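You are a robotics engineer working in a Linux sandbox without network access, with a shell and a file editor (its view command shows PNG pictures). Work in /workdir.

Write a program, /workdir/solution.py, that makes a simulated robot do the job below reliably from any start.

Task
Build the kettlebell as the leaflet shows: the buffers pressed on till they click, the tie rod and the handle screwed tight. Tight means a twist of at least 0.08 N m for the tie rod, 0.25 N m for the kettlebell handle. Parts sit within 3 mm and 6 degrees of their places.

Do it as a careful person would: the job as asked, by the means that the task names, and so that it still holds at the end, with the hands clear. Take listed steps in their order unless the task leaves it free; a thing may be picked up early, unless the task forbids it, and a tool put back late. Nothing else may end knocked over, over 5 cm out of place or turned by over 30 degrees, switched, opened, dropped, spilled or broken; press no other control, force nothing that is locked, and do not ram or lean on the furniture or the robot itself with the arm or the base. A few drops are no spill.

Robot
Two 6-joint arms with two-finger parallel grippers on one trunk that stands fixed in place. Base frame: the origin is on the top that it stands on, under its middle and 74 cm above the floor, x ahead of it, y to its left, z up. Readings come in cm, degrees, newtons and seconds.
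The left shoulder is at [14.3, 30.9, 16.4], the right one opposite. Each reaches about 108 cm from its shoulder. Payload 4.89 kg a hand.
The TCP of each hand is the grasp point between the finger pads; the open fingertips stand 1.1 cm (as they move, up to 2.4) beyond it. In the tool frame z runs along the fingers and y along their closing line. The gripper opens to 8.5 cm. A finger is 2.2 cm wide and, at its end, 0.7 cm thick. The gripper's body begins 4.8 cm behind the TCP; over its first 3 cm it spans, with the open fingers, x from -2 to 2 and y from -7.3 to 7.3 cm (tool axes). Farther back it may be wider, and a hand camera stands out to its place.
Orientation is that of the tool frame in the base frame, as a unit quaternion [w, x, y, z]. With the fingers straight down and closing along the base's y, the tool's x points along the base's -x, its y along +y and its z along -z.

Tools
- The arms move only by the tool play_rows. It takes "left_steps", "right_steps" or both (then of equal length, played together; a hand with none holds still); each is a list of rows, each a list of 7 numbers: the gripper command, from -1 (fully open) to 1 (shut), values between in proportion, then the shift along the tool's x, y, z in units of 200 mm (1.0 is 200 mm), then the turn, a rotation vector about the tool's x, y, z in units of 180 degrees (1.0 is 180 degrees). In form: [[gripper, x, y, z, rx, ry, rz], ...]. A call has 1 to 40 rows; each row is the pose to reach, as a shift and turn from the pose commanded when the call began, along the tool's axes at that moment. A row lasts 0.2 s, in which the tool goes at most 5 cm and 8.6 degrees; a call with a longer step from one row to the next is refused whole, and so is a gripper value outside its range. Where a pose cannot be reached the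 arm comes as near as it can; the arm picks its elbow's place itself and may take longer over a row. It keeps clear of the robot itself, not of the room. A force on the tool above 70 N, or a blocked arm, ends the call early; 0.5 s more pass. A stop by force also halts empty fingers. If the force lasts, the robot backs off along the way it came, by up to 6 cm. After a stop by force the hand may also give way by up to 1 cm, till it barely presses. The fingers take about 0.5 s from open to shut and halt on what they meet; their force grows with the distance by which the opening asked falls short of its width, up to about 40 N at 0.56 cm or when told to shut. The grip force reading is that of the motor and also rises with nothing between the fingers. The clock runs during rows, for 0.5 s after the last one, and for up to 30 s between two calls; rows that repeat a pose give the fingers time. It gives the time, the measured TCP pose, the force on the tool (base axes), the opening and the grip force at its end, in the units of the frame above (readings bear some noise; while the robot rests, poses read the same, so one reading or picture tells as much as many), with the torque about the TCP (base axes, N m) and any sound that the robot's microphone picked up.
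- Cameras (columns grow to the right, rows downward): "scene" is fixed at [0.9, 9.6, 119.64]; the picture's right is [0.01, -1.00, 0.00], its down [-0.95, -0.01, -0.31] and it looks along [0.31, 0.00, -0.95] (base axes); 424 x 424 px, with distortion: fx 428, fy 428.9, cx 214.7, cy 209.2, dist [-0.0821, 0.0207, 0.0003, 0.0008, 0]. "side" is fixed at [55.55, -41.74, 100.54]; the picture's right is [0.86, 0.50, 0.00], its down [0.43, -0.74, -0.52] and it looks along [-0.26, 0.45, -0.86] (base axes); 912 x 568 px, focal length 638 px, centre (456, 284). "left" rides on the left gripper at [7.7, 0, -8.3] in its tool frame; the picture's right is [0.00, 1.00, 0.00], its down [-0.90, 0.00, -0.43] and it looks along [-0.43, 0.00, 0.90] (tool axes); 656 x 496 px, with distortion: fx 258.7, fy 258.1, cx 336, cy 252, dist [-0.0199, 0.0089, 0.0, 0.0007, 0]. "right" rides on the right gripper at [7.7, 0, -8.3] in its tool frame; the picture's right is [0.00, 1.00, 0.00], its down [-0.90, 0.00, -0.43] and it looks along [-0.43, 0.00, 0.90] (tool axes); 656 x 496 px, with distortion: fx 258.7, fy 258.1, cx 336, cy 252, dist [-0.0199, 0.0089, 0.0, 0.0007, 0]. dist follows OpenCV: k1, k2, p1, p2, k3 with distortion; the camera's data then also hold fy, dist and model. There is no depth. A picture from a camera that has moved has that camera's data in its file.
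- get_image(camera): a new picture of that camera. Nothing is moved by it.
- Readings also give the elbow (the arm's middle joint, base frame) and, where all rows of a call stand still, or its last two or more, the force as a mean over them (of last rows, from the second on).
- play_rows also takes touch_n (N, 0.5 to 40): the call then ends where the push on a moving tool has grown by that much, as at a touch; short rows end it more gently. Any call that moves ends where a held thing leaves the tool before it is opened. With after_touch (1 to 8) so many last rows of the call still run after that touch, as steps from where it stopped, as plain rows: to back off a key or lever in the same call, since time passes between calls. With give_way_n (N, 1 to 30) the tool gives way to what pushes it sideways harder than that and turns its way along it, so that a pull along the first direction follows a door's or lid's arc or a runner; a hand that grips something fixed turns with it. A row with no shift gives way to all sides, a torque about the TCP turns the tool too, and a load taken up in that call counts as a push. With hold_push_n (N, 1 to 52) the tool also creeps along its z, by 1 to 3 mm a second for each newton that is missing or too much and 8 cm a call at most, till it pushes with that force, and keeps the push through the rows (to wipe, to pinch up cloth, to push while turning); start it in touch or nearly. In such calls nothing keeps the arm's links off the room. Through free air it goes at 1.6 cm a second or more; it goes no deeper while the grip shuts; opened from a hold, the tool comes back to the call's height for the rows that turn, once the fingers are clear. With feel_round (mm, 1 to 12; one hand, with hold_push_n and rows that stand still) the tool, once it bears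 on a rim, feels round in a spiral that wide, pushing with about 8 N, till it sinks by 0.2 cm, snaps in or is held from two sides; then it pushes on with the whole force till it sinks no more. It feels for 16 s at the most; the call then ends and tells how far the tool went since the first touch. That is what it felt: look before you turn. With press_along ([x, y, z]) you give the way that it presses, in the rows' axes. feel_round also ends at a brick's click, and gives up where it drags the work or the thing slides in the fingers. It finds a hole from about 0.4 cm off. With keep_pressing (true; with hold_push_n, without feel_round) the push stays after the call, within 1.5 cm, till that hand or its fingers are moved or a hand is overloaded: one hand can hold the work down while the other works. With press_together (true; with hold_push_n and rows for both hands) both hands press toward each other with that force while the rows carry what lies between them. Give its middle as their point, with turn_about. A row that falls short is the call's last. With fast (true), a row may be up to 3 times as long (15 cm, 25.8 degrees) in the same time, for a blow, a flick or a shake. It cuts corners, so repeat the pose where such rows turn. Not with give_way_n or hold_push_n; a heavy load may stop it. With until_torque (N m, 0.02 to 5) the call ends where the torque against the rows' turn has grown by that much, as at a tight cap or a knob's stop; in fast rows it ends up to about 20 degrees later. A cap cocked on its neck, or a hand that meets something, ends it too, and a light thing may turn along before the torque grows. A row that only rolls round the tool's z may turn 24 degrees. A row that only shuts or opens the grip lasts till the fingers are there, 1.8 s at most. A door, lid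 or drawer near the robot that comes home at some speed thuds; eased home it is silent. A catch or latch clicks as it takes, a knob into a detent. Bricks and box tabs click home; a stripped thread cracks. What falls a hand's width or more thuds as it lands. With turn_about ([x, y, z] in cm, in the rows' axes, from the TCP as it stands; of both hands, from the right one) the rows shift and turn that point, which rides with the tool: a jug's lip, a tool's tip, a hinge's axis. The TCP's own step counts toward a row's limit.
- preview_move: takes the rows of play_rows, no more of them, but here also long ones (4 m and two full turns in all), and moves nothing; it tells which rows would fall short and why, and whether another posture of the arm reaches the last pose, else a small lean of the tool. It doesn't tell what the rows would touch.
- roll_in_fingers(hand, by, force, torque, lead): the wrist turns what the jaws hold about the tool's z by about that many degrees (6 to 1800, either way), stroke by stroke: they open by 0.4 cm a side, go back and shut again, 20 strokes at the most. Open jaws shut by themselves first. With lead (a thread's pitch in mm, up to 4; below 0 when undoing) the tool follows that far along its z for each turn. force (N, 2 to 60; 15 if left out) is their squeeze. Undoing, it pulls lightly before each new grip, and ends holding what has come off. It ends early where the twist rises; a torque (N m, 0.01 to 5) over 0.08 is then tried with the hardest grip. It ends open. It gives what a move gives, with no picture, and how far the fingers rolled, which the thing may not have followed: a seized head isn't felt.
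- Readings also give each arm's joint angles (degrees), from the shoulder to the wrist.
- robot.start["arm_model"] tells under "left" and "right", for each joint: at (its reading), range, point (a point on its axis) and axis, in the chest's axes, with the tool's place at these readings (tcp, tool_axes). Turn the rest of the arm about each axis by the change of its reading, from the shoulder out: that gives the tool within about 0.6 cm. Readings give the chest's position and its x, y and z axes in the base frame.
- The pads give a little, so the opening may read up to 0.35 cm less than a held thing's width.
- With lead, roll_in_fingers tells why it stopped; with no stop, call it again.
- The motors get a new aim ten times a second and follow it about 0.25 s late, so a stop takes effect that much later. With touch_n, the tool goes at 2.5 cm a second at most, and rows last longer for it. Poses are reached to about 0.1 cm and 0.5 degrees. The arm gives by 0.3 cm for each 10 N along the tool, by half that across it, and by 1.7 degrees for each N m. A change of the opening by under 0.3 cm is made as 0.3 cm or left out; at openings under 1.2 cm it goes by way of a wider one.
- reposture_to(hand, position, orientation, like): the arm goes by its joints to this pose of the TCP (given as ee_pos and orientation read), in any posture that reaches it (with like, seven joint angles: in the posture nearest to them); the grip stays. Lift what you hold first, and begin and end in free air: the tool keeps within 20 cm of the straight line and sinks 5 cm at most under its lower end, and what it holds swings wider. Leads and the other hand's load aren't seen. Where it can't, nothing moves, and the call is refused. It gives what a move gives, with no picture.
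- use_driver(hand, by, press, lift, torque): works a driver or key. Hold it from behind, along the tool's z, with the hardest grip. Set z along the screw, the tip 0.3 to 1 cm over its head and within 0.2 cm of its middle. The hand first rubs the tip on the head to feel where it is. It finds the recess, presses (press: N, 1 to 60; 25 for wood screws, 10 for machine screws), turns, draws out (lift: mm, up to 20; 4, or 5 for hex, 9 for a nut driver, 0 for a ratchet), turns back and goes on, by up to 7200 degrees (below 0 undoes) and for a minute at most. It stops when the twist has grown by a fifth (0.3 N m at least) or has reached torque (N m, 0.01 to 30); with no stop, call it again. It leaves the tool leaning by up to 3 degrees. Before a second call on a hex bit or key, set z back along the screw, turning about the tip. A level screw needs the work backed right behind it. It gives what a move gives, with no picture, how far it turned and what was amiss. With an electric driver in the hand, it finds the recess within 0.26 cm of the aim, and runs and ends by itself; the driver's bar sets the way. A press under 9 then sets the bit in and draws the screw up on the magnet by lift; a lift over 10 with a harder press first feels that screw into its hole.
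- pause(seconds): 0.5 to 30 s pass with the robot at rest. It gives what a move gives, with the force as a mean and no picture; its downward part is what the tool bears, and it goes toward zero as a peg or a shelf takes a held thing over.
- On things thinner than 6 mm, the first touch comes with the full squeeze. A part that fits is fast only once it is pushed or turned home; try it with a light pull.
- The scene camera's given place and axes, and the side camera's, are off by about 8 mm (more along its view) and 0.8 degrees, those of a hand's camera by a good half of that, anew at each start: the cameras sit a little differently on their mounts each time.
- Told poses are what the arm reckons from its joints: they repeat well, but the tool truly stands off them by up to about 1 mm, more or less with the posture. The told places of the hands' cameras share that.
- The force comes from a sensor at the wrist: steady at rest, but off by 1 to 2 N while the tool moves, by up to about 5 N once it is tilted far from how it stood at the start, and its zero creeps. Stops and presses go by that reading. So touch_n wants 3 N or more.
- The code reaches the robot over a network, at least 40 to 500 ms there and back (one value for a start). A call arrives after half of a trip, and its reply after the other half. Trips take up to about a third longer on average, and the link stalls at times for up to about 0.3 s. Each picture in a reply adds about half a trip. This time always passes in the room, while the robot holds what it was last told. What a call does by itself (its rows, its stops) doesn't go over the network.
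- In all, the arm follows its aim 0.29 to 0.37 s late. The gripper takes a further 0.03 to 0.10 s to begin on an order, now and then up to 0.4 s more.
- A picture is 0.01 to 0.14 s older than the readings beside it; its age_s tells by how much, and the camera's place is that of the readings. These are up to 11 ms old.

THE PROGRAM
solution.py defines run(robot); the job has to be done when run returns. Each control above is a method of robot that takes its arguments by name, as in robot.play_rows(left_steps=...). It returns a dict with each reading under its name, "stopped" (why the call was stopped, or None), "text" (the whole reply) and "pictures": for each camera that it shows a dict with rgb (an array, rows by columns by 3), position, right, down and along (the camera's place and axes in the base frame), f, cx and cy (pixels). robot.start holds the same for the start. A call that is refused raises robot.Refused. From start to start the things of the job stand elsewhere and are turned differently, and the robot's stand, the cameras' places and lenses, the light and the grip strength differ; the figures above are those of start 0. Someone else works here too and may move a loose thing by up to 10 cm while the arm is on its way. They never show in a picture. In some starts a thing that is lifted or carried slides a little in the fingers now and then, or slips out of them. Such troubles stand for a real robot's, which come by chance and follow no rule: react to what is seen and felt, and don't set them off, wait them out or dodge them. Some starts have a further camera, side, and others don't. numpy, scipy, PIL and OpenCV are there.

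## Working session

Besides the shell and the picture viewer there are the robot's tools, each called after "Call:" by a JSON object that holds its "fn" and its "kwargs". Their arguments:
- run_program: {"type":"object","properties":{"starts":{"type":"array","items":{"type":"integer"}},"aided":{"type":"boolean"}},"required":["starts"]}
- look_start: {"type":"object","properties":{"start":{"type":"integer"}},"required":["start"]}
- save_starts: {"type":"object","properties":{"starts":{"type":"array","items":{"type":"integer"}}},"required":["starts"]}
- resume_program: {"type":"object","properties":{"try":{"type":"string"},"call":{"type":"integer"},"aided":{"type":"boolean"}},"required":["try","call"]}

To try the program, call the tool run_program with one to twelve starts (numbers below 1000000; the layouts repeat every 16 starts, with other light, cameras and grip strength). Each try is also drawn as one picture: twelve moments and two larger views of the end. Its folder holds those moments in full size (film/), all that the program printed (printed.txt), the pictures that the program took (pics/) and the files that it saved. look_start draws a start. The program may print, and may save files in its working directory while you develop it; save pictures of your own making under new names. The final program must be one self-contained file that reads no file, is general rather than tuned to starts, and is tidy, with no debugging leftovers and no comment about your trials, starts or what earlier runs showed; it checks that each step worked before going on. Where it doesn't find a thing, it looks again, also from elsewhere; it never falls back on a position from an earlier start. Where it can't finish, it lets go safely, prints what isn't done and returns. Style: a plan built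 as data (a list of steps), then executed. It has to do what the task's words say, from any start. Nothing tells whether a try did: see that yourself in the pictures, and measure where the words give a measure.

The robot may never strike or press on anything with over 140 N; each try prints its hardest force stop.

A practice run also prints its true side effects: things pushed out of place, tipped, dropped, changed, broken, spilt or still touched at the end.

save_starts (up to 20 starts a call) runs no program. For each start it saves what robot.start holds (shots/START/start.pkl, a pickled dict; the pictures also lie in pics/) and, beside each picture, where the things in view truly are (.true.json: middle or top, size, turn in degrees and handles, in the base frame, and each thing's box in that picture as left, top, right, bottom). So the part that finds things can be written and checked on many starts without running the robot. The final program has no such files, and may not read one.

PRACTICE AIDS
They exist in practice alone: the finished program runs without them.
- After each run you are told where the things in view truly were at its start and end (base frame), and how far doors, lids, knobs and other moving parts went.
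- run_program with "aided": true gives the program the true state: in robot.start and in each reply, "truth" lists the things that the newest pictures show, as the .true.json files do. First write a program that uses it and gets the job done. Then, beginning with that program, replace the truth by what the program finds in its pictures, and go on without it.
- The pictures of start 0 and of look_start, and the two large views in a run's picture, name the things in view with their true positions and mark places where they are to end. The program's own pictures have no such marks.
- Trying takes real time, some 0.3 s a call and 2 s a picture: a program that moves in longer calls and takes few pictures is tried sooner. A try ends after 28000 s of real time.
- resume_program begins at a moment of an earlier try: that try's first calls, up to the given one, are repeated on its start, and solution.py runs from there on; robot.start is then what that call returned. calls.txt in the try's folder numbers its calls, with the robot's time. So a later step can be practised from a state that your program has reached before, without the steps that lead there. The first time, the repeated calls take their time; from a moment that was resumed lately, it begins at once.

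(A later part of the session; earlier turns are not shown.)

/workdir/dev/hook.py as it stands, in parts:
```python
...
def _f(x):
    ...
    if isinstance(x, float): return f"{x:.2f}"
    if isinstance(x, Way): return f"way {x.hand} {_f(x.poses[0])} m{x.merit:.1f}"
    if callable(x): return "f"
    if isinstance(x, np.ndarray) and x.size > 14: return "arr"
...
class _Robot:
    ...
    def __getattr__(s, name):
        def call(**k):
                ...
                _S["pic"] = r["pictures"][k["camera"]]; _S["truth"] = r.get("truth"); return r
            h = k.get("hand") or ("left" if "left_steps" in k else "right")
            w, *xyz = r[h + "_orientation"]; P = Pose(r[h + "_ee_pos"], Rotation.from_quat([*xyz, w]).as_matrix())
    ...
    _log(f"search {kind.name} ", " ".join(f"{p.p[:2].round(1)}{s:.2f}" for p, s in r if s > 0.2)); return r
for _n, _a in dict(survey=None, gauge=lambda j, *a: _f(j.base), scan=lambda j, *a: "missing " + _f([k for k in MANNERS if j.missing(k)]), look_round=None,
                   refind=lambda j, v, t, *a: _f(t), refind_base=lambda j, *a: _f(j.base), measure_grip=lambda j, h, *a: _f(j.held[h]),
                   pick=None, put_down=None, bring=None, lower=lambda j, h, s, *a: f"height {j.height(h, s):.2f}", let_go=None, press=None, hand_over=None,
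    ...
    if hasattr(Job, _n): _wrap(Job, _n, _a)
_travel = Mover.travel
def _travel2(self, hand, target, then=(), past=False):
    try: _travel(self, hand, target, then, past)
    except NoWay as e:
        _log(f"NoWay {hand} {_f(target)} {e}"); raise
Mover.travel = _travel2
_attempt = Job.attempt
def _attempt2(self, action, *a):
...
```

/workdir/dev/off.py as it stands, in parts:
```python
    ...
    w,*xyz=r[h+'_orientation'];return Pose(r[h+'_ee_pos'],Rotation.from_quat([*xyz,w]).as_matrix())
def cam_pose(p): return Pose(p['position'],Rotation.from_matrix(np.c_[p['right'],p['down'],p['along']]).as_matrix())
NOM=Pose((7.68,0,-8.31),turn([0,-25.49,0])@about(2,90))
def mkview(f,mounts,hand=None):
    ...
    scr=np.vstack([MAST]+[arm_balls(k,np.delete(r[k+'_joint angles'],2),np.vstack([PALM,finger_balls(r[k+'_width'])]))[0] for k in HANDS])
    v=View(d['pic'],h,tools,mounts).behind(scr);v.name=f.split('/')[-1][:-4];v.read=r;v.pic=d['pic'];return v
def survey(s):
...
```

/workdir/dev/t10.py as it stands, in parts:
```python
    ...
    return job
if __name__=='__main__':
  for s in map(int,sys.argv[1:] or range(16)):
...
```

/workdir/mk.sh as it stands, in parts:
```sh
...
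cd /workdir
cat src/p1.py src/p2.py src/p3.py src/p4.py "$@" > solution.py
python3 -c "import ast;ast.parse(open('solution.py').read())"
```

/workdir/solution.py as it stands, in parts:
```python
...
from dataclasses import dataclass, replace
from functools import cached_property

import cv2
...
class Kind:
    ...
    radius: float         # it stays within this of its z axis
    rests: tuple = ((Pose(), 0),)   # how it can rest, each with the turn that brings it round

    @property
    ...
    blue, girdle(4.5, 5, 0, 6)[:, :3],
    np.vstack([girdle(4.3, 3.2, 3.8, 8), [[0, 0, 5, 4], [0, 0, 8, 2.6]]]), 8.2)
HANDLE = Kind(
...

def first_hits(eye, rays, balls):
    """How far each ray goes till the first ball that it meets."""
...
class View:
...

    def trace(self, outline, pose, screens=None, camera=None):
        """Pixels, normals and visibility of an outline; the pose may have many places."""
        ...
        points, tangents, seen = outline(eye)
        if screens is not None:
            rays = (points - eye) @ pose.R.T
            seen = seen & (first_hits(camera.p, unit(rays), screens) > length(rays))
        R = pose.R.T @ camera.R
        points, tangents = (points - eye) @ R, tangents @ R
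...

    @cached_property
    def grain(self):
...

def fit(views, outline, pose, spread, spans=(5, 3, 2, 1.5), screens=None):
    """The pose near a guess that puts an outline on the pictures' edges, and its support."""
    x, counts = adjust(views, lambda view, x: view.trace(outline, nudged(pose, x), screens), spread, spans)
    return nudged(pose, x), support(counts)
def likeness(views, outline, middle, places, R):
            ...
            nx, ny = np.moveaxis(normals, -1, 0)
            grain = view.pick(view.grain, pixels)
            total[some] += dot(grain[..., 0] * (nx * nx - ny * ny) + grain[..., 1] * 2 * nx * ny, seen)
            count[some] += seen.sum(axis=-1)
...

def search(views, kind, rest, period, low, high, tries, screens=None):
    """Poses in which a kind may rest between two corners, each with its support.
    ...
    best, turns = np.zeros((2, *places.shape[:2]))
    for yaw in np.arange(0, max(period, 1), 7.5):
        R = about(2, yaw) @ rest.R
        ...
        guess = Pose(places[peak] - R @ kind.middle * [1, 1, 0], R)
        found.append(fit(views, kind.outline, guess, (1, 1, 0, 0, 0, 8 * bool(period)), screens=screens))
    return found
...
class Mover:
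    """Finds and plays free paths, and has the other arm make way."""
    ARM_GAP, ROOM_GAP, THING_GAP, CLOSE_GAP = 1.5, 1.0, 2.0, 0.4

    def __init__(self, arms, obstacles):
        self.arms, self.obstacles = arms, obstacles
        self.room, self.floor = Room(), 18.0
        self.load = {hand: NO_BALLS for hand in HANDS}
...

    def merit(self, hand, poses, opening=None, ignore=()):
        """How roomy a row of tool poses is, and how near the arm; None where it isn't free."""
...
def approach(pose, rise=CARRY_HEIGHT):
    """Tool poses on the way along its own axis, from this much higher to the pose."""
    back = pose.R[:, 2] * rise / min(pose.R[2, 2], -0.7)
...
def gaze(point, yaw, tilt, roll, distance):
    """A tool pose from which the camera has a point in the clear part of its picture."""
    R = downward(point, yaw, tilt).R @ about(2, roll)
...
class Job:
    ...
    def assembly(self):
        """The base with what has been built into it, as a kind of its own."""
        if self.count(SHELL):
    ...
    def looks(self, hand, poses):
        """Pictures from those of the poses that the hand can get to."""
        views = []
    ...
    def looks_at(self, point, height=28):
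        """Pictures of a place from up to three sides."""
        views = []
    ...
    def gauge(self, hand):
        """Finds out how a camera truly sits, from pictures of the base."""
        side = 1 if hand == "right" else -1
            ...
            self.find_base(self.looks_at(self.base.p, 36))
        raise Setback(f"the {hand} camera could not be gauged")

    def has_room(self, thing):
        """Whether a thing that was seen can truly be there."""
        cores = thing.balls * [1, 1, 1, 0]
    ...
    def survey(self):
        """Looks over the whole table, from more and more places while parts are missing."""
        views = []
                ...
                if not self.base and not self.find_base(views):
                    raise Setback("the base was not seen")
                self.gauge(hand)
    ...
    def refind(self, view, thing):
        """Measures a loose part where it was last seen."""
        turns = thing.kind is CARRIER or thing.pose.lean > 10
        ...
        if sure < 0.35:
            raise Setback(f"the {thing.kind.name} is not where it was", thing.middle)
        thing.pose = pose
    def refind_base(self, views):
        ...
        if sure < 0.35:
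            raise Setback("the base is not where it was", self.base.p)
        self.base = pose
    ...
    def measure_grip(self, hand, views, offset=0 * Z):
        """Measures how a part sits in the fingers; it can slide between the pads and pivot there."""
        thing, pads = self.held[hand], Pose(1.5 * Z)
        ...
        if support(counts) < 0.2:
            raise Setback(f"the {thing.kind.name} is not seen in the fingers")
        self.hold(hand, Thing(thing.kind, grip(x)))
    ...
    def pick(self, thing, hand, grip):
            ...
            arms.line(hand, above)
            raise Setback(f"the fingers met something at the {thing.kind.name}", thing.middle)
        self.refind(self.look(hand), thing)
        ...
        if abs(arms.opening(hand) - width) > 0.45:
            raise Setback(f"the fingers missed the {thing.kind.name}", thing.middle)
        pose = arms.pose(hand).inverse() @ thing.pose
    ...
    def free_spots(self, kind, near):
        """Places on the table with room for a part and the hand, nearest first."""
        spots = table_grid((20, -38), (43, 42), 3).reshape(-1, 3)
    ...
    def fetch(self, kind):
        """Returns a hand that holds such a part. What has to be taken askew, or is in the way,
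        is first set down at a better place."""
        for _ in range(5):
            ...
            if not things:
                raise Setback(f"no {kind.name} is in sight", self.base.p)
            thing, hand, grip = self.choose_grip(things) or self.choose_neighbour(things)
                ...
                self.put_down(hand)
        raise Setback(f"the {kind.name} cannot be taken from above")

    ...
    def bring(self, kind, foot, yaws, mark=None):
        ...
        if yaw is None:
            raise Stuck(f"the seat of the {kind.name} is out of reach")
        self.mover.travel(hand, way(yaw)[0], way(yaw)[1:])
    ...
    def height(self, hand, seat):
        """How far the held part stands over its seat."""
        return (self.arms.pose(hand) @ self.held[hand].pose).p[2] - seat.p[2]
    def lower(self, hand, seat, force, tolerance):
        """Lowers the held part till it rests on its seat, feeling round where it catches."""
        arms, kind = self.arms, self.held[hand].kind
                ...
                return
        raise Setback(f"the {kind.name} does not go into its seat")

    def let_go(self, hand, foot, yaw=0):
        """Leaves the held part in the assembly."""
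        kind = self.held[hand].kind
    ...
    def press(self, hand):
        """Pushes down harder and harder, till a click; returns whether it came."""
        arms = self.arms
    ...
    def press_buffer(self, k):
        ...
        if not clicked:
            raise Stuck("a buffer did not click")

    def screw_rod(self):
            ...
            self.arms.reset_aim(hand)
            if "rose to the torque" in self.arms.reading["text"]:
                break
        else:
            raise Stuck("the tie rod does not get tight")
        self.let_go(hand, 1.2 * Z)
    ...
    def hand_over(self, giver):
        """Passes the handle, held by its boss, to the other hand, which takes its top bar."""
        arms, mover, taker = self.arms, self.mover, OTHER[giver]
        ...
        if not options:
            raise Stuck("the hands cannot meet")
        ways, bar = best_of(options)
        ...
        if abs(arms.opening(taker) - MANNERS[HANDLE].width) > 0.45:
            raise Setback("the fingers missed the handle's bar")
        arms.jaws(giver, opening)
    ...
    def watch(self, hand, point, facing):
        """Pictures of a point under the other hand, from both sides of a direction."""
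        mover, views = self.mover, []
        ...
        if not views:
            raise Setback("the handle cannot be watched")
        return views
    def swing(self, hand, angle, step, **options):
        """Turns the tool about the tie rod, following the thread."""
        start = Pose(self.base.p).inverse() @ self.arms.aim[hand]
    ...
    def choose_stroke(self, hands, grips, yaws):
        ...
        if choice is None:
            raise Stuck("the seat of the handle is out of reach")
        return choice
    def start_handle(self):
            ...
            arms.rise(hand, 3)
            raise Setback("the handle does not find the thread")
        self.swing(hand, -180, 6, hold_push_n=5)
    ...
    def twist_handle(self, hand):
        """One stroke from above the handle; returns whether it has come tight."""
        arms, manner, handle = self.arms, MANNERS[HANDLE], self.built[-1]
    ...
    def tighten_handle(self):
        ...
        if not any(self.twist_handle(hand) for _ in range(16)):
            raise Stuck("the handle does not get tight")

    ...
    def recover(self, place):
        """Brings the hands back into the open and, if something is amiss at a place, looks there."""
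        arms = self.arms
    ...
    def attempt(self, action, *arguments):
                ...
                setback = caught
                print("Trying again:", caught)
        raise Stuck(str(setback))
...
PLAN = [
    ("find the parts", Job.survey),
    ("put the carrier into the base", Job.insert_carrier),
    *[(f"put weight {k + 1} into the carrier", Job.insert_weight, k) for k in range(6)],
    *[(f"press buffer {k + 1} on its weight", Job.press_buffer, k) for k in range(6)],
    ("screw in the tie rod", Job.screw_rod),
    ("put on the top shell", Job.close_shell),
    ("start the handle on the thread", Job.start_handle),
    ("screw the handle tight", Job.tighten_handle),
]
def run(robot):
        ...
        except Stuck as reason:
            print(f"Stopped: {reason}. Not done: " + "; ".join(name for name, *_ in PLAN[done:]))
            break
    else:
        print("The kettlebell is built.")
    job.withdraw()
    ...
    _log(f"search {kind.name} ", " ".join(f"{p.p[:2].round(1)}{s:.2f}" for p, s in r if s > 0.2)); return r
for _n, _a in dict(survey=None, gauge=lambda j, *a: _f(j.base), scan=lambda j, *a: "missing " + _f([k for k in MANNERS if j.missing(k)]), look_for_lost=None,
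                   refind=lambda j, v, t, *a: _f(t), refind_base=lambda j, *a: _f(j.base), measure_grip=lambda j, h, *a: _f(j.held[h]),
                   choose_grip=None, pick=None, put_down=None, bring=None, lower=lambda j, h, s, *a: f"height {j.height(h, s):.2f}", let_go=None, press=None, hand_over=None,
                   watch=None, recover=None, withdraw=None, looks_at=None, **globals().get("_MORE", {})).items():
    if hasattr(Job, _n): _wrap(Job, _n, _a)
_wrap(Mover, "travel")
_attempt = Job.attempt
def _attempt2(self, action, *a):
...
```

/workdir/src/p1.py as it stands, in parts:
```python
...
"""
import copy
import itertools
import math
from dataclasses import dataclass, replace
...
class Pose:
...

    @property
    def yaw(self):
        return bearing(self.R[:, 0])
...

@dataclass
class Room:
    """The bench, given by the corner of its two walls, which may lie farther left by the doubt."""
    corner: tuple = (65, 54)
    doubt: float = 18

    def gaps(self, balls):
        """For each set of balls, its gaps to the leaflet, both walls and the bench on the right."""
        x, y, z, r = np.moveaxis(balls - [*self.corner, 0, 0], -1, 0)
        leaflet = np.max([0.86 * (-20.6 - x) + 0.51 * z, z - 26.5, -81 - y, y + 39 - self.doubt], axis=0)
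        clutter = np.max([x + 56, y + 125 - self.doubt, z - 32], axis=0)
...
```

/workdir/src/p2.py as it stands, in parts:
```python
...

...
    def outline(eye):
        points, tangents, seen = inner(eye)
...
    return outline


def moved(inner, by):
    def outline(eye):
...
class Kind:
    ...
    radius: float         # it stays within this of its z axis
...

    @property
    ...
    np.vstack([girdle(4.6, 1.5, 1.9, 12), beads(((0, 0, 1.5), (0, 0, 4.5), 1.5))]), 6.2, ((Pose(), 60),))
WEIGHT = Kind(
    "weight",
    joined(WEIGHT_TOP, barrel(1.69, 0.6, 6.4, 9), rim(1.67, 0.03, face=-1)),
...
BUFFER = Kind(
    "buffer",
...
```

View /workdir/dev/a.png

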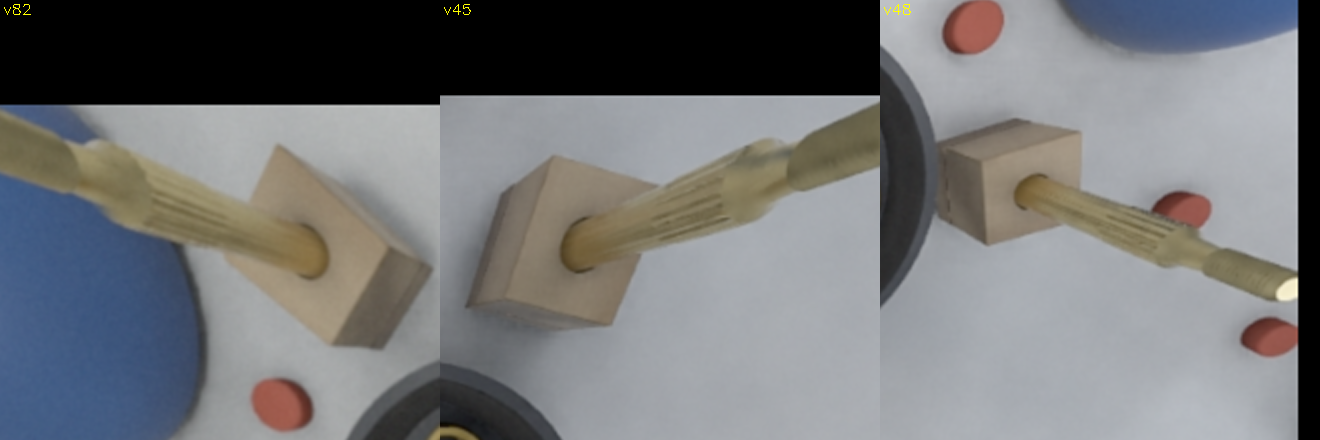

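```bash
cd /workdir && python3 - <<'EOF'
s=open('src/p1.py').read()
s=s.replace("import itertools\n","import copy\nimport itertools\n").replace("from functools import cached_property\n","")
open('src/p1.py','w').write(s)

s=open('src/p2.py').read()
def rep(a,b,n=1):
    global s
    assert s.count(a)>=1,a
    s=s.replace(a,b)
rep('''def moved(inner, by):''','''def from_end(z, face, inner):
    """An outline that shows only to an eye beyond the end face at height z."""
    def outline(eye):
        points, tangents, seen = inner(eye)
        return points, tangents, seen & (face * (eye[..., 2] - z) > 0)
    return outline


def moved(inner, by):''')
rep('''    rests: tuple = ((Pose(), 0),)   # how it can rest, each with the turn that brings it round
''','''    rests: tuple          # how it can rest, best first, each with the turn that brings it round
    telltale: object = None   # the outline that tells its two ends apart
''')
a=s.index('WEIGHT = Kind(');b=s.index('SHELL = Kind(')
s=s[:a]+'''WEIGHT = Kind(
    "weight",
    joined(WEIGHT_TOP, barrel(1.69, 0.6, 6.4, 9), rim(1.67, 0.03, face=-1)),
    grey, np.array([2 * Z, 4.88 * Z]), beads(((0, 0, 1.5), (0, 0, 5.8), 1.85)), 1.7,
    ((Pose(), 0), (lying(90, 1.69), 180)),
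    from_end(6.85, 1, joined(barrel(0.57, 7.1, 7.3, 2), rim(0.57, 7.42, count=12))))
BUFFER = Kind(
    "buffer",
    joined(BUFFER_TOP, rim(1.16, 0.05, face=-1, count=30, graze=1), barrel(1.19, 0.4, 0.8, 2)),
    red, np.array([0.59 * Z]), girdle(0.5, 0.6, 0.8, 5), 1.2,
    ((Pose(), 0), (lying(90, 1.19), 180)), from_end(-2, -1, rim(0.55, 0, face=-1, wall=-1)))
ROD = Kind(
    "tie rod",
    joined(barrel(0.75, 2.5, 12.3, 22), rim(0.75, 1.27, face=-1, count=30), ROD_TIP),
    yellow, np.array([5.5 * Z, 8.4 * Z]), beads(((0, 0, 0.7), (0, 0, 15.2), 0.85)), 0.75,
    ((Pose(), 0), (lying(90, 0.75), 180)), ROD_TIP)
'''+s[b:]
rep("[[0, 0, 5, 4], [0, 0, 8, 2.6]]]), 8.2)","[[0, 0, 5, 4], [0, 0, 8, 2.6]]]), 8.2, ((Pose(), 0),))")
a=s.index('def first_hits');b=s.index('    @property\n    def camera')
s=s[:a]+'''def grain(image):
    """How sure an edge is near each pixel, as a vector at twice its normal's angle."""
    image = cv2.GaussianBlur(image, (0, 0), 0.7)
    gx, gy = (cv2.Sobel(image, -1, *order, scale=1 / 8) for order in ((1, 0), (0, 1)))
    xx, yy, xy = dot(gx, gx), dot(gy, gy), dot(gx, gy)
    return cv2.GaussianBlur(np.dstack([xx - yy, 2 * xy]) / (xx + yy + 4)[..., None], (0, 0), 1.3)


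class View:
    """A picture of a hand camera, with the tools' poses and a coarse depth map of what hides things."""
    CELL = 4

    def __init__(self, picture, hand, tools, mounts):
        self.hand, self.tools, self.mounts = hand, tools, mounts
        self.image = cv2.GaussianBlur(picture["rgb"].astype(np.float32), (0, 0), 0.6)
        self.grain = grain(self.image)
        self.focus = np.array([picture["f"], picture.get("fy", picture["f"])])
        self.centre = np.array([picture["cx"], picture["cy"]])
        self.lens = np.array(picture.get("dist", np.zeros(5)))
        self.size = np.array(self.image.shape[1::-1])
        self.white = np.percentile(self.image[::8, ::8, 1], 85)
        cells = np.mgrid[:self.size[1] // self.CELL + 1, :self.size[0] // self.CELL + 1][::-1]
        flat = ((np.dstack(cells) + 0.5) * self.CELL - self.centre) / self.focus
        self.rays = unit(np.dstack([flat, np.ones(flat.shape[:2])])).astype(np.float32)
        self.depth = np.full(flat.shape[:2], np.inf)

    def behind(self, balls):
        """The same view, with whatever lies behind these balls counted as hidden."""
        centres, radii = self.camera.inverse() @ balls[:, :3], balls[:, 3]
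        ahead = centres[:, 2] > np.maximum(radii, 0.5 * length(centres) - radii)
        along = self.rays @ centres[ahead].T.astype(np.float32)
        hit = along > np.sqrt(dot(centres, centres)[ahead] - radii[ahead] ** 2)
        view = copy.copy(self)
        view.depth = np.minimum(self.depth, np.where(hit, along, np.inf).min(axis=-1, initial=np.inf))
        return view

'''+s[b:]
rep("def trace(self, outline, pose, screens=None, camera=None):","def trace(self, outline, pose, camera=None):")
rep('''        if screens is not None:
            rays = (points - eye) @ pose.R.T
            seen = seen & (first_hits(camera.p, unit(rays), screens) > length(rays))
''','')
a=s.index('    @cached_property');b=s.index('    def edges(')
s=s[:a]+s[b:]
rep('''spans=(5, 3, 2, 1.5), screens=None):''','''spans=(5, 3, 2, 1.5)):''')
rep("nudged(pose, x), screens), spread","nudged(pose, x)), spread")
rep("low, high, tries, screens=None):","low, high, tries):")
rep("8 * bool(period)), screens=screens))","8 * bool(period))))")
rep('''            grain = view.pick(view.grain, pixels)
            total[some] += dot(grain[..., 0] * (nx * nx - ny * ny) + grain[..., 1] * 2 * nx * ny, seen)''','''            cosine, sine = np.moveaxis(view.pick(view.grain, pixels), -1, 0)
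            total[some] += dot(cosine * (nx * nx - ny * ny) + sine * 2 * nx * ny, seen)''')
rep("np.arange(0, max(period, 1), 7.5)","np.arange(0, max(period, 1), 7.5 if kind.radius > 2 or kind is ROD else 15)")
rep('''def likeness(''','''def right_way_round(views, kind, pose):
    """The pose as it is, or with the part's ends swapped where its telltale shows so."""
    def evidence(candidate):
        _, counts = adjust(views, lambda view, x: view.trace(kind.telltale, nudged(candidate, x)),
                           (0.05, 0.05), (2, 1.5))
        return counts[:, 1].sum() - 0.4 * counts[:, 0].sum()

    if kind.telltale is None or (pose.lean < 10 and kind is not BUFFER):
        return pose
    swapped = pose @ Pose(2 * kind.middle, about(0, 180))
    return swapped if evidence(swapped) > evidence(pose) + 1 else pose


def likeness(''')
rep('''    return Pose(pose.p + x[:3], turn(x[3:6]) @ pose.R)''','''    return Pose(pose.p + x[:3], turn(x[3:6]) @ pose.R)''')
rep("(0.05, 0.05), (2, 1.5))","(0.05, 0.05, 0, 0, 0, 0), (2, 1.5))")
open('src/p2.py','w').write(s)

s=open('src/p3.py').read()
rep('''class Mover:''','''@dataclass
class Way:
    """Tool poses that are free to go through, how good that way is, and what it is for."""
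    hand: str
    poses: list
    merit: float
    purpose: object


class Mover:''')
a=s.index('    def merit(');b=s.index('    def paths(')
s=s[:a]+'''    def way(self, hand, poses, opening=None, ignore=(), cost=0, purpose=None):
        """The way through these poses, the better the roomier and nearer it is; None unless free."""
        postures = [joints_for(hand, pose) for pose in poses]
        if any(q is None for q in postures) or np.abs(np.diff(postures, axis=0)).max(initial=0) > 120:
            return None
        slack = self.slack(hand, np.array(postures), opening, ignore).min(axis=0)
        trip = np.abs(postures[0] - self.arms.joints(hand))
        merit = slack.clip(max=2.5).sum() - trip.max() / 150 - trip[1] / 100 - cost
        return Way(hand, poses, merit, purpose) if slack.min() >= 0 else None

'''+s[b:]
s+='''
    def enter(self, ways, past=False):
        """Travels to the start of the best way that can be got to, and returns that way or None."""
        for way in sorted(filter(None, ways), key=lambda way: -way.merit)[:40]:
            try:
                self.travel(way.hand, way.poses[0], way.poses[1:], past)
                return way
            except NoWay:
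                continue
        return None
'''
open('src/p3.py','w').write(s)
EOF
cat > src/p4.py <<'EOF'


# ---------------------------------------------------------------- the job

@dataclass(frozen=True)
class Manner:
    """How a kind of part is handled; heights are those of the fingertips on the upright part."""
    count: int
    tip: float       # the height at which it is held
    width: float     # between the fingers
    play: float      # they open by this much more to take it,
    release: float   # and by this much more to leave it in the assembly
    seat: float      # the height of its foot in the assembly
    entry: float     # from this far over its seat on, it may touch
    hover: float     # it is held this far over its seat, and this far aside, to look at the seat
    aside: float
    across: tuple = ()   # the heights at which it is taken across when it lies
    ends: tuple = ()     # the heights of the two faces by which it can be taken when it lies


MANNERS = {
    SHELL: Manner(1, 8.7, 4.39, 2.0, 1.6, 5.9, 3.6, 13.8, 9),
    CARRIER: Manner(1, 3.3, 2.6, 2.4, 1.4, 2.4, 2.2, 9.0, 8),
    HANDLE: Manner(1, 8.2, 2.55, 2.2, 2.4, 15.75, 1.5, 4.0, 0, ends=(-0.05, 3.0)),
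    ROD: Manner(1, 11.0, 1.47, 2.5, 1.0, 2.1, 6.0, 11.0, 3, across=(10.5,)),
    BUFFER: Manner(6, 0.27, 2.3, 2.2, 1.1, 9.3, 0.7, 5.5, 0, across=(0.7,), ends=(0, 1.14)),
    WEIGHT: Manner(6, 5.4, 3.38, 2.2, 0.6, 2.4, 8.0, 10.6, 2, across=(4.8,), ends=(0, 7.42)),
}
TABLE = np.array([[-6, -60], [62, 68]])
CARRY_HEIGHT = 11.0
BLOCK = beads(((0, 0, 2), (0, 0, 3), 3.3))
PITCH, ROD_TWIST, HANDLE_TWIST = 0.15, 0.14, 0.42

SURVEY = {"right": ((36, -8, 0), (36, -38, 0), (28, -22, 90), (18, -14, 0), (15, -4, -90), (18, 16, 60),
                    (28, 22, 120)),
          "left": ((36, 40, 0), (34, 38, 70), (32, 24, -90), (22, -4, 20), (32, 32, 140))}
SECOND_LOOKS = ((34, -14), (16, 36), (42, 46), (14, -28), (10, 12), (44, -42), (44, 14))
GAUGING = ((120, 4, 21), (60, 6, 30), (0, 3, 21), (-60, 9, 24), (-100, 4, 21), (-30, -4, 28))


@dataclass(eq=False)
class Thing:
    """A part; its pose is in the frame of the robot, the tool that holds it or the base it is in."""
    kind: Kind
    pose: Pose

    @property
    def middle(self):
        return self.pose @ self.kind.middle

    @property
    def balls(self):
        return placed(self.kind.body, self.pose)


def placed(balls, pose):
    return np.c_[pose @ balls[:, :3], balls[:, 3]]


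def lowest_corner(R, width):
    """The height of the fingertips' lowest corner over the TCP."""
    return min((R @ [x, 0, fingertip(width)])[2] for x in (-1.1, 1.1))


def pinch(width, yaw, tilt=0):
    """A tool pose whose pads are on the z axis and reach down to the origin."""
    R = downward(0 * Z, yaw, tilt).R
    pad = R @ [-0.5 * np.clip(tilt / 30, -1, 1), 0, fingertip(width) - 0.7]
    return Pose((-pad[0], -pad[1], -lowest_corner(R, width)), R)


def top_grip(kind, yaw, tilt=0):
    """The tool's pose on an upright part, in the part's frame."""
    return pinch(MANNERS[kind].width, yaw, tilt).raised(MANNERS[kind].tip)


def by_ends(grip):
    return abs(grip.R[2, 1]) > 0.7


def jaw_width(kind, grip):
    return np.ptp(MANNERS[kind].ends) if by_ends(grip) else MANNERS[kind].width


def jaw_opening(kind, grip):
    return min(jaw_width(kind, grip) + MANNERS[kind].play, FULL_OPENING)


def grips_on(thing):
    """The tool's poses in a loose part's frame, each after its rank: the straighter, the lower."""
    manner, axis, tilts = MANNERS[thing.kind], thing.pose.R[:, 2], range(-45, 46, 15)
    if abs(axis[2]) > 0.7:
        footing = thing.pose.inverse() @ upright(thing.middle * [1, 1, 0])
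        return [(abs(tilt) if axis[2] > 0 else 180 - abs(tilt), footing @ top_grip(thing.kind, yaw, tilt))
                for yaw in range(0, 360, 15) for tilt in tilts]
    side = unit(np.cross(Z, axis))
    holds = [(z, manner.width, 0) for z in manner.across]
    holds += [(np.mean(manner.ends), np.ptp(manner.ends), 90)] if manner.ends else []
    grips = []
    for (z, width, yaw), half, tilt in itertools.product(holds, (0, 180), tilts):
        frame = Pose(thing.pose @ (z * Z), np.transpose([axis, side, np.cross(axis, side)]))
        grip = thing.pose.inverse() @ frame @ pinch(width, yaw + half, tilt).raised(-min(1.4, frame.p[2] - 0.3))
        grips.append((150 + abs(tilt) if yaw else round(180 - grip.lean), grip))
    return grips


def approach(pose, rise=CARRY_HEIGHT):
    """Tool poses on the way along its own axis, from this much higher to the pose."""
    way = unit(pose.R[:, 2] - Z * max(0, pose.R[2, 2] + 0.7) * 2)
    return [pose.shifted(share * way * rise / way[2]) for share in (1, 0.6, 0.3, 0)]


def gaze(point, yaw, tilt, roll, distance):
    """A tool pose from which the camera has a point in the clear part of its picture."""
    R = downward(point, yaw, tilt).R @ about(2, roll)
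    return Pose(point - R @ [7.7 - 0.14 * distance, 0, distance - 8.3], R)


class Job:
    def __init__(self, robot):
        self.robot, self.arms = robot, Arms(robot)
        self.mover = Mover(self.arms, self.obstacles)
        self.mounts, self.gauged = {}, set()
        self.base = self.block = None
        self.loose, self.held, self.built = [], {}, []

    # ------------------------------------------------------------ what is known

    def count(self, kind):
        return sum(part.kind is kind for part in self.built)

    def missing(self, kind):
        known = (*self.loose, *self.held.values(), *self.built)
        return MANNERS[kind].count - sum(thing.kind is kind for thing in known)

    def obstacles(self, ignore=()):
        groups = [thing.balls for thing in self.loose if thing not in ignore]
        if self.base and BASE not in ignore:
            groups += [placed(balls, self.base) for balls in (BASE.body, *(part.balls for part in self.built))]
        if self.block and ROD not in ignore:
            groups.append(placed(BLOCK, self.block))
        return np.vstack([NO_BALLS, *groups])

    def assembly(self):
        """The base with what has been built into it, as a kind of its own."""
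        if self.count(SHELL):
            lift = MANNERS[SHELL].seat * Z
            return replace(SHELL, core=SHELL.core + lift, outline=moved(SHELL.outline, lift))
        if not self.count(CARRIER):
            return BASE
        tops = [moved(top, seat + MANNERS[kind].seat * Z) for k, seat in enumerate(SEATS)
                for kind, top in [(BUFFER, BUFFER_TOP) if k < self.count(BUFFER) else
                                  (WEIGHT, WEIGHT_TOP) if k < self.count(WEIGHT) else (CARRIER, HOLE)]]
        return replace(BASE, rests=((Pose(), 360),), core=girdle(7.3, 6, 0, 8)[:, :3],
                       outline=joined(BOWL, moved(TUBE_TOP, MANNERS[CARRIER].seat * Z), *tops))

    def on_assembly(self, view):
        """A view without what the assembly's own weights, the held part and loose parts hide."""
        weights = [placed(part.balls[:-1], self.base) for part in self.built if part.kind is WEIGHT]
        load = placed(self.mover.load[view.hand], view.tools[view.hand])
        return view.behind(np.vstack([load, self.obstacles([BASE]), *weights]))

    def hold(self, hand, thing):
        self.held[hand], self.mover.load[hand] = thing, thing.balls

    def unhold(self, hand):
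        self.mover.load[hand] = NO_BALLS
        return self.held.pop(hand)

    def tool_for(self, hand, pose):
        """The tool's pose that gives the held part this pose."""
        return pose @ self.held[hand].pose.inverse()

    def height(self, hand, seat):
        """How far the held part stands over its seat."""
        return (self.arms.pose(hand) @ self.held[hand].pose).p[2] - seat.p[2]

    # ------------------------------------------------------------ looking

    def look(self, hand):
        arms, picture = self.arms, self.robot.get_image(camera=hand)["pictures"][hand]
        tools = {each: arms.pose(each) for each in HANDS}
        axes = Rotation.from_matrix(np.transpose([picture[axis] for axis in ("right", "down", "along")]))
        self.mounts.setdefault(hand, tools[hand].inverse() @ Pose(picture["position"], axes.as_matrix()))
        robot = [self.mover.balls(each, arms.joints(each), max(arms.opening(each), 0.1))[0] for each in HANDS]
        return View(picture, hand, tools, self.mounts).behind(np.vstack([MAST, *robot]))

    def looks(self, hand, poses):
        """Pictures from those of the poses that the hand can get to."""
        return [self.look(hand) for pose in poses if self.mover.enter([Way(hand, [pose], 0, None)])]

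    def looks_at(self, point, height=28):
        """Pictures of a place from up to three sides."""
        views = []
        for side in (-120, 0, 120):
            way = self.mover.enter(
                self.mover.way(hand, [downward((*(point[:2] + shift * heading(yaw)[:2]), height), yaw)],
                               cost=abs(shift) / 3)
                for hand in HANDS if hand not in self.held
                for yaw in range(side - 40, side + 41, 20) for shift in (2, -8, -16))
            if way:
                views.append(self.look(way.hand))
        return views

    def find_base(self, views, low=TABLE[0], high=TABLE[1]):
        kind = self.assembly()
        pose, sure = max(search(views, kind, *kind.rests[0], low, high, 3), key=lambda found: found[1],
                         default=(None, 0))
        if sure < 0.3:
            return False
        self.base = pose
        return True

    def gauge(self, hand):
        """Finds out how a camera truly sits, from pictures of the base."""
        side = 1 if hand == "right" else -1
        for _ in range(3):
            views = self.looks(hand, [downward(self.base.p + ahead * heading(side * yaw) + z * Z, side * yaw)
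                                      for yaw, ahead, z in GAUGING])
            if len(views) >= 4:
                mount, base, counts = calibrated(views, self.mounts[hand], BASE.outline, self.base)
                if np.all(counts[:, 1] > 0.65 * counts[:, 0]):
                    self.mounts[hand], self.base = mount, base
                    self.gauged.add(hand)
                    return
            self.find_base(self.looks_at(self.base.p, 36))
        raise Setback(f"the {hand} camera could not be gauged")

    def has_room(self, thing):
        """Whether a thing that was seen can truly be there."""
        cores = thing.balls * [1, 1, 1, 0]
        solids = np.vstack([self.obstacles([ROD] if thing.kind is ROD else []), *self.mover.fixed.values()])
        return (ball_gaps(cores[None], solids)[0] > 0 and self.mover.room.gaps(cores[None]).min() > 0
                and length((thing.middle - self.base.p)[:2]) > BASE.radius)

    def scan(self, views, low=TABLE[0], high=TABLE[1], rests=slice(None)):
        """Finds missing parts between two corners, in some or all of the ways they can rest."""
        for kind in filter(self.missing, MANNERS):
            clear = [view.behind(self.obstacles([ROD])) for view in views]
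            found = [each for rest in kind.rests[rests]
                     for each in search(clear, kind, *rest, low, high, 2 * self.missing(kind) + 3)]
            for pose, sure in sorted(found, key=lambda each: -each[1]):
                if self.missing(kind) and sure > 0.38 and self.has_room(Thing(kind, pose)):
                    self.loose.append(Thing(kind, right_way_round(clear, kind, pose)))
                    if kind is ROD and pose.lean < 10:
                        self.block = pose

    def survey(self):
        """Looks over the whole table, from more and more places while parts are missing."""
        views, self.loose, self.mover.floor = [], [], Mover.HIGH_FLOOR
        for hand in ("right", "left"):
            if hand not in self.held:
                self.arms.jaws(hand, FULL_OPENING)
                views += self.looks(hand, [downward((x, y, 36), yaw) for x, y, yaw in SURVEY[hand]])
            if hand not in self.gauged:
                if not self.base and not self.find_base(views):
                    raise Setback("the base was not seen")
                self.gauge(hand)
            corner = bench_corner(views)
            if corner is not None:
                self.mover.room = Room(corner, 0)
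        self.find_base(views, self.base.p[:2] - 13, self.base.p[:2] + 13)
        self.scan(views, rests=slice(1))
        self.scan(views, rests=slice(1, None))
        for point in map(np.array, SECOND_LOOKS):
            if any(map(self.missing, MANNERS)):
                self.scan(self.looks_at(point), point - 16, point + 16)
        self.mover.floor = CARRY_HEIGHT - 1

    def look_round(self, point):
        """Looks anew round a place where something is amiss, and then everywhere if need be."""
        low, high = point[:2] - 14, point[:2] + 14
        views = self.looks_at(point)
        if length((point - self.base.p)[:2]) < 10:
            self.find_base(views, low, high)
        self.loose = [thing for thing in self.loose if np.abs(thing.middle - point)[:2].max() > 13]
        self.scan(views, low, high)
        if any(map(self.missing, MANNERS)):
            self.survey()

    def refind(self, hand, thing):
        """Measures a loose part where it was last seen."""
        views = [self.look(hand).behind(self.obstacles([thing, ROD]))]
        turns = thing.kind is CARRIER or abs(thing.pose.R[2, 2]) < 0.7
        pose, sure = fit(views, thing.kind.outline, thing.pose, (0.3, 0.3, 0, 0, 0, 3 * turns))
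        if sure < 0.35:
            raise Setback(f"the {thing.kind.name} is not where it was", thing.middle)
        thing.pose = right_way_round(views, thing.kind, pose)
        if thing.pose is not pose:
            raise Setback(f"the {thing.kind.name} lies the other way round")

    def refind_base(self, view):
        turns = not self.count(SHELL)
        pose, sure = fit([view], self.assembly().outline, self.base, (0.3, 0.3, 0, 0, 0, 2 * turns))
        if sure < 0.35:
            raise Setback("the base is not where it was", self.base.p)
        self.base = pose

    def measure_grip(self, hand, views, offset=0 * Z):
        """Measures how a part sits in the fingers; it can slide between the pads and pivot there."""
        thing, pads = self.held[hand], Pose(1.5 * Z)

        def grip(x):
            return nudged(pads, x) @ pads.inverse() @ thing.pose

        def trace(view, x):
            return view.trace(thing.kind.outline, view.tools[hand].shifted(offset) @ grip(x))

        spin = 2 * (thing.kind in (CARRIER, HANDLE))
        near = adjust(views, trace, (0.15, 0.05, 0.15, 0.5, 1.5, spin), (4, 3, 2, 1.5))
        far = adjust(views, trace, (0.6, 0.05, 0.6, 0.5, 6, spin), (20, 14, 9, 6, 4, 3, 2, 1.5))
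        x, counts = far if support(far[1]) > support(near[1]) + 0.1 else near
        if support(counts) < 0.2:
            raise Setback(f"the {thing.kind.name} is not seen in the fingers")
        self.hold(hand, Thing(thing.kind, grip(x)))

    # ------------------------------------------------------------ taking and putting down

    def ways_to_take(self, things, ignore=()):
        """The ways to grip one of these parts, in groups from the straightest on."""
        grips = sorted(((rank, thing, grip) for thing in things for rank, grip in grips_on(thing)),
                       key=lambda each: each[0])
        for _, group in itertools.groupby(grips, key=lambda each: each[0]):
            yield [self.mover.way(hand, approach(thing.pose @ grip), jaw_opening(thing.kind, grip),
                                  [thing, *ignore], purpose=(thing, grip))
                   for _, thing, grip in group for hand in HANDS if hand not in self.held]

    def in_the_way(self, things):
        """The loose parts without which one of these could be taken."""
        for thing in things:
            others = [other for other in self.loose if other is not thing and other.kind is not ROD]
            for other in sorted(others, key=lambda other: ball_gaps(other.balls[None], thing.balls)[0])[:3]:
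                if any(map(any, self.ways_to_take([thing], [other]))):
                    yield other

    def pick(self, things):
        """Takes one of these parts; returns the hand, or None where none can be got at."""
        way = next(filter(None, map(self.mover.enter, self.ways_to_take(things))), None)
        if way is None:
            return None
        arms, hand, (thing, grip) = self.arms, way.hand, way.purpose
        arms.jaws(hand, jaw_opening(thing.kind, grip))
        self.refind(hand, thing)
        above, *_, at = approach(thing.pose @ grip)
        arms.move(hand, above)
        if arms.line(hand, at, step=2, touch_n=5):
            arms.line(hand, above)
            raise Setback(f"the fingers met something at the {thing.kind.name}", thing.middle)
        self.refind(hand, thing)
        arms.jaws(hand, 0)
        if abs(arms.opening(hand) - jaw_width(thing.kind, grip)) > 0.45:
            raise Setback(f"the fingers missed the {thing.kind.name}", thing.middle)
        pose, held_at = arms.pose(hand).inverse() @ thing.pose, grip.p * Z
        self.loose.remove(thing)
        self.hold(hand, Thing(thing.kind, pose.shifted((grip.inverse() @ held_at - pose @ held_at) * Y)))
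        arms.move(hand, above, step=2.5)
        return hand

    def free_spots(self, kind, near):
        """Places on the table with room for a part and the hand, nearest first."""
        spots = table_grid((20, -38), (43, 42), 3).reshape(-1, 3)
        room = ball_gaps(np.c_[spots + 3 * Z, np.full(len(spots), kind.radius)][:, None], self.obstacles())
        return spots[np.argsort(length((spots - near)[:, :2]) / 15 - room.clip(max=7))[:12:2]]

    def ways_to_put(self, hand, rest):
        """The ways to bring the held part to this rest on the table, or the tie rod into its block."""
        kind, grip = self.held[hand].kind, self.held[hand].pose.inverse()
        level = 0 if kind is HANDLE or by_ends(grip) else -bearing(grip.R[:, 1])
        to_block = kind is ROD and rest.lean < 10
        spots = [self.block.p] if to_block else self.free_spots(kind, self.arms.pose(hand).p)
        for spot, yaw, roll in itertools.product(spots, range(0, 360, 30), (0, 180)):
            part = upright(spot, yaw) @ Pose(-(rest @ kind.middle) * [1, 1, 0]) @ rest @ upright(0 * Z, level + roll)
            tool = part @ grip
            drop = max(0, 0.2 - tool.p[2] - lowest_corner(tool.R, self.arms.opening(hand)))
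            if drop < 0.8:
                tool = tool.raised(drop)
                yield self.mover.way(hand, [tool.raised(CARRY_HEIGHT), tool, *approach(tool)[::-1]],
                                     jaw_opening(kind, grip), [ROD] if to_block else [], purpose=part)

    def put_down(self, hand):
        """Sets the held part down, upright if that can be done."""
        arms, kind, grip = self.arms, self.held[hand].kind, self.held[hand].pose.inverse()
        way = next(filter(None, (self.mover.enter(self.ways_to_put(hand, rest)) for rest, _ in kind.rests)), None)
        if way is None:
            raise Setback(f"there is no place to put the {kind.name} down")
        tool = way.poses[1]
        arms.move(hand, tool.raised(6 if kind is ROD else 2), step=2.5)
        arms.line(hand, tool.raised(-0.15), step=0.3, touch_n=4, free=False)
        arms.jaws(hand, jaw_opening(kind, grip))
        self.unhold(hand)
        self.loose.append(Thing(kind, way.purpose))
        arms.move(hand, way.poses[-1], step=2.5)

    def fetch(self, kind):
        """Returns a hand that holds such a part. What has to be taken askew, or is in the way,
        is first set down at a better place."""
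        for _ in range(6):
            for hand, thing in list(self.held.items()):
                if thing.kind is kind and 180 - thing.pose.lean < {HANDLE: 180, ROD: 65}.get(kind, 8):
                    return hand
                self.put_down(hand)
            things = [thing for thing in self.loose if thing.kind is kind]
            if not things:
                raise Setback(f"no {kind.name} is in sight", self.base.p)
            if not (self.pick(things) or self.pick(list(self.in_the_way(things)))):
                raise Setback(f"the {kind.name} is out of reach", things[0].middle)
        raise Setback(f"the {kind.name} cannot be taken from above")

    # ------------------------------------------------------------ building in

    def bring(self, kind, foot, yaws, mark=None):
        """Fetches a part and holds it over its seat, with the fingers at one of these yaws on the
        base. A mark is the outline round the seat that the part has to meet. Returns hand and seat."""
        manner, hand = MANNERS[kind], self.fetch(kind)
        grip = self.held[hand].pose.inverse()
        spin = 0 if kind is CARRIER else bearing(grip.R[:, 1])

        def way_in(yaw):
            tool = self.base @ upright(foot, yaw - spin) @ grip
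            above = tool.raised(manner.hover)
            poses = [above.shifted(manner.aside * np.cross(tool.R[:, 1], Z)), above, tool]
            return self.mover.way(hand, poses, manner.width + manner.release, [BASE], purpose=yaw - spin)

        way = self.mover.enter(map(way_in, yaws))
        if way is None:
            raise Stuck(f"the seat of the {kind.name} is out of reach")
        view = self.look(hand)
        self.refind_base(self.on_assembly(view))
        base = self.base
        if mark:
            pose, sure = fit([self.on_assembly(view)], mark, base, (0.1, 0.1, 0, 0, 0, 0), (3, 2, 1.5))
            base = pose if sure > 0.3 and pose.gap(base)[0] < 0.3 else base
        self.measure_grip(hand, [view])
        seat = base @ upright(foot, way.purpose)
        self.arms.move(hand, self.tool_for(hand, seat.raised(manner.hover)))
        return hand, seat

    def feel_round(self, hand, force):
        down = (-Z @ self.arms.aim[hand].R).tolist()
        self.arms.play(hand, [self.arms.aim[hand]] * 2, hold_push_n=force, feel_round=4, press_along=down)

    def lower(self, hand, seat, force, tolerance):
        """Lowers the held part till it rests on its seat, feeling round where it catches."""
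        arms, kind = self.arms, self.held[hand].kind
        entry = seat.raised(MANNERS[kind].entry + 0.6)
        for _ in range(3):
            arms.move(hand, self.tool_for(hand, entry), step=2.5)
            self.measure_grip(hand, [self.look(hand)])
            arms.move(hand, self.tool_for(hand, entry))
            touched = arms.line(hand, self.tool_for(hand, seat.raised(-0.8)), step=0.4, touch_n=force, free=False)
            if touched and self.height(hand, seat) > tolerance:
                self.feel_round(hand, force + 4)
            if touched and abs(self.height(hand, seat)) <= tolerance:
                return
        raise Setback(f"the {kind.name} does not go into its seat")

    def let_go(self, hand, foot, yaw=0):
        """Leaves the held part in the assembly."""
        kind = self.held[hand].kind
        self.arms.jaws(hand, MANNERS[kind].width + MANNERS[kind].release)
        self.unhold(hand)
        self.built.append(Thing(kind, upright(foot, yaw)))

    def insert(self, kind, foot, yaws, force, tolerance, mark=None):
        hand, seat = self.bring(kind, foot, yaws, mark)
        self.lower(hand, seat, force, tolerance)
        self.let_go(hand, foot)
        self.arms.move(hand, approach(self.arms.aim[hand], 7)[0], step=2.5)

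    def insert_carrier(self):
        self.insert(CARRIER, MANNERS[CARRIER].seat * Z, range(0, 360, 60), 6, 0.35)

    def insert_weight(self, k):
        lift = MANNERS[WEIGHT].seat * Z
        holes = joined(*(moved(HOLE, seat) for seat in SEATS[k:]), TUBE_TOP)
        self.insert(WEIGHT, SEATS[k] + lift, (60 * k, 60 * k + 180), 6, 0.45, moved(holes, lift))

    def insert_rod(self):
        tube = moved(TUBE_TOP, MANNERS[CARRIER].seat * Z)
        self.insert(ROD, MANNERS[ROD].seat * Z, range(0, 360, 30), 5, 0.5, tube)

    def close_shell(self):
        self.insert(SHELL, MANNERS[SHELL].seat * Z, range(0, 360, 30), 10, 0.35)

    def press(self, hand):
        """Pushes down harder and harder, till a click; returns whether it came."""
        arms = self.arms
        start, resting = arms.aim[hand], arms.force(hand)[2]
        for depth in np.arange(0.7, 3.6, 0.3):
            arms.line(hand, start.raised(-depth), step=0.3, free=False)
            if arms.heard("snap", "click") or arms.force(hand)[2] - resting > 50:
                break
        clicked = arms.heard("snap", "click")
        arms.line(hand, start, free=False)
        return clicked

    def press_buffer(self, k):
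        arms, foot = self.arms, SEATS[k] + MANNERS[BUFFER].seat * Z
        pin = moved(WEIGHT_TOP, SEATS[k] + MANNERS[WEIGHT].seat * Z)
        hand, seat = self.bring(BUFFER, foot, (60 * k, 60 * k + 180), pin)
        self.lower(hand, seat, 4, 0.42)
        clicked = arms.heard("snap", "click") or self.press(hand)
        self.let_go(hand, foot)
        arms.rise(hand, 7)
        if not clicked:
            arms.jaws(hand, 0)
            top = downward(seat.p + (1.2 + fingertip(0)) * Z, arms.pose(hand).yaw - 180)
            arms.move(hand, top.raised(1.5))
            arms.line(hand, top.raised(-0.5), step=0.2, touch_n=4, free=False)
            clicked = self.press(hand)
            arms.rise(hand, 7)
        if not clicked:
            raise Stuck("a buffer did not click")

    def screw_rod(self):
        arms, manner, rod = self.arms, MANNERS[ROD], self.built[-1]
        opening = manner.width + manner.play
        way = self.mover.enter(
            self.mover.way(hand, [tool.raised(7), tool], opening, [BASE], cost=abs(joints[5] if joints is not None else 0) / 60)
            for hand in HANDS for yaw in range(0, 360, 30)
            for tool in [self.base @ rod.pose @ top_grip(ROD, yaw)] for joints in [joints_for(hand, tool)])
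        if way is None:
            raise Stuck("the tie rod is out of reach")
        hand = way.hand
        arms.jaws(hand, opening)
        arms.move(hand, way.poses[1], step=2, touch_n=5)
        for _ in range(6):
            arms.reading = self.robot.roll_in_fingers(hand=hand, by=1080, force=15, torque=ROD_TWIST, lead=10 * PITCH)
            arms.reset_aim(hand)
            if "rose to the torque" in arms.reading["text"]:
                break
        else:
            raise Stuck("the tie rod does not get tight")
        rod.pose = Pose(1.2 * Z)
        arms.jaws(hand, opening)
        arms.rise(hand, 7)

    def hand_over(self, giver):
        """Passes the handle, held by its boss, to the other hand, which takes its top bar."""
        arms, mover, taker = self.arms, self.mover, OTHER[giver]
        boss, opening = self.held[giver].pose.inverse(), 5.0
        facing = 180 if giver == "right" else 0

        def meeting(x, y, z, yaw, end):
            offer, bar = Pose((x, y, z), about(2, facing + yaw) @ about(0, 45)), top_grip(HANDLE, end)
            giving, taking = (mover.way(hand, approach(offer @ grip, 7), opening)
                              for hand, grip in ((giver, boss), (taker, bar)))
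            if not (giving and taking):
                return None
            balls = [mover.balls(way.hand, joints_for(way.hand, way.poses[-1]), opening) for way in (giving, taking)]
            if ball_gaps(balls[0], balls[1][0])[0] < 1:
                return None
            return mover.way(giver, [offer @ boss], cost=z / 10 - giving.merit - taking.merit,
                             purpose=(giving.poses[0], taking.poses[0], bar))

        way = mover.enter(itertools.starmap(meeting, itertools.product(
            (28, 38), range(-30, 31, 12), (14, 24), (-30, 0, 30), (0, 180))))
        if way is None:
            raise Stuck("the hands cannot meet")
        giver_back, taker_back, bar = way.purpose
        arms.jaws(taker, opening)
        mover.travel(taker, taker_back, past=True)
        self.measure_grip(giver, [self.look(giver), self.look(taker)])
        handle = arms.pose(giver) @ self.held[giver].pose
        arms.move(taker, approach(handle @ bar, 7)[0])
        arms.move(taker, handle @ bar, step=2, touch_n=5)
        arms.jaws(taker, 0)
        if abs(arms.opening(taker) - MANNERS[HANDLE].width) > 0.45:
            raise Setback("the fingers missed the handle's bar")
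        arms.jaws(giver, opening)
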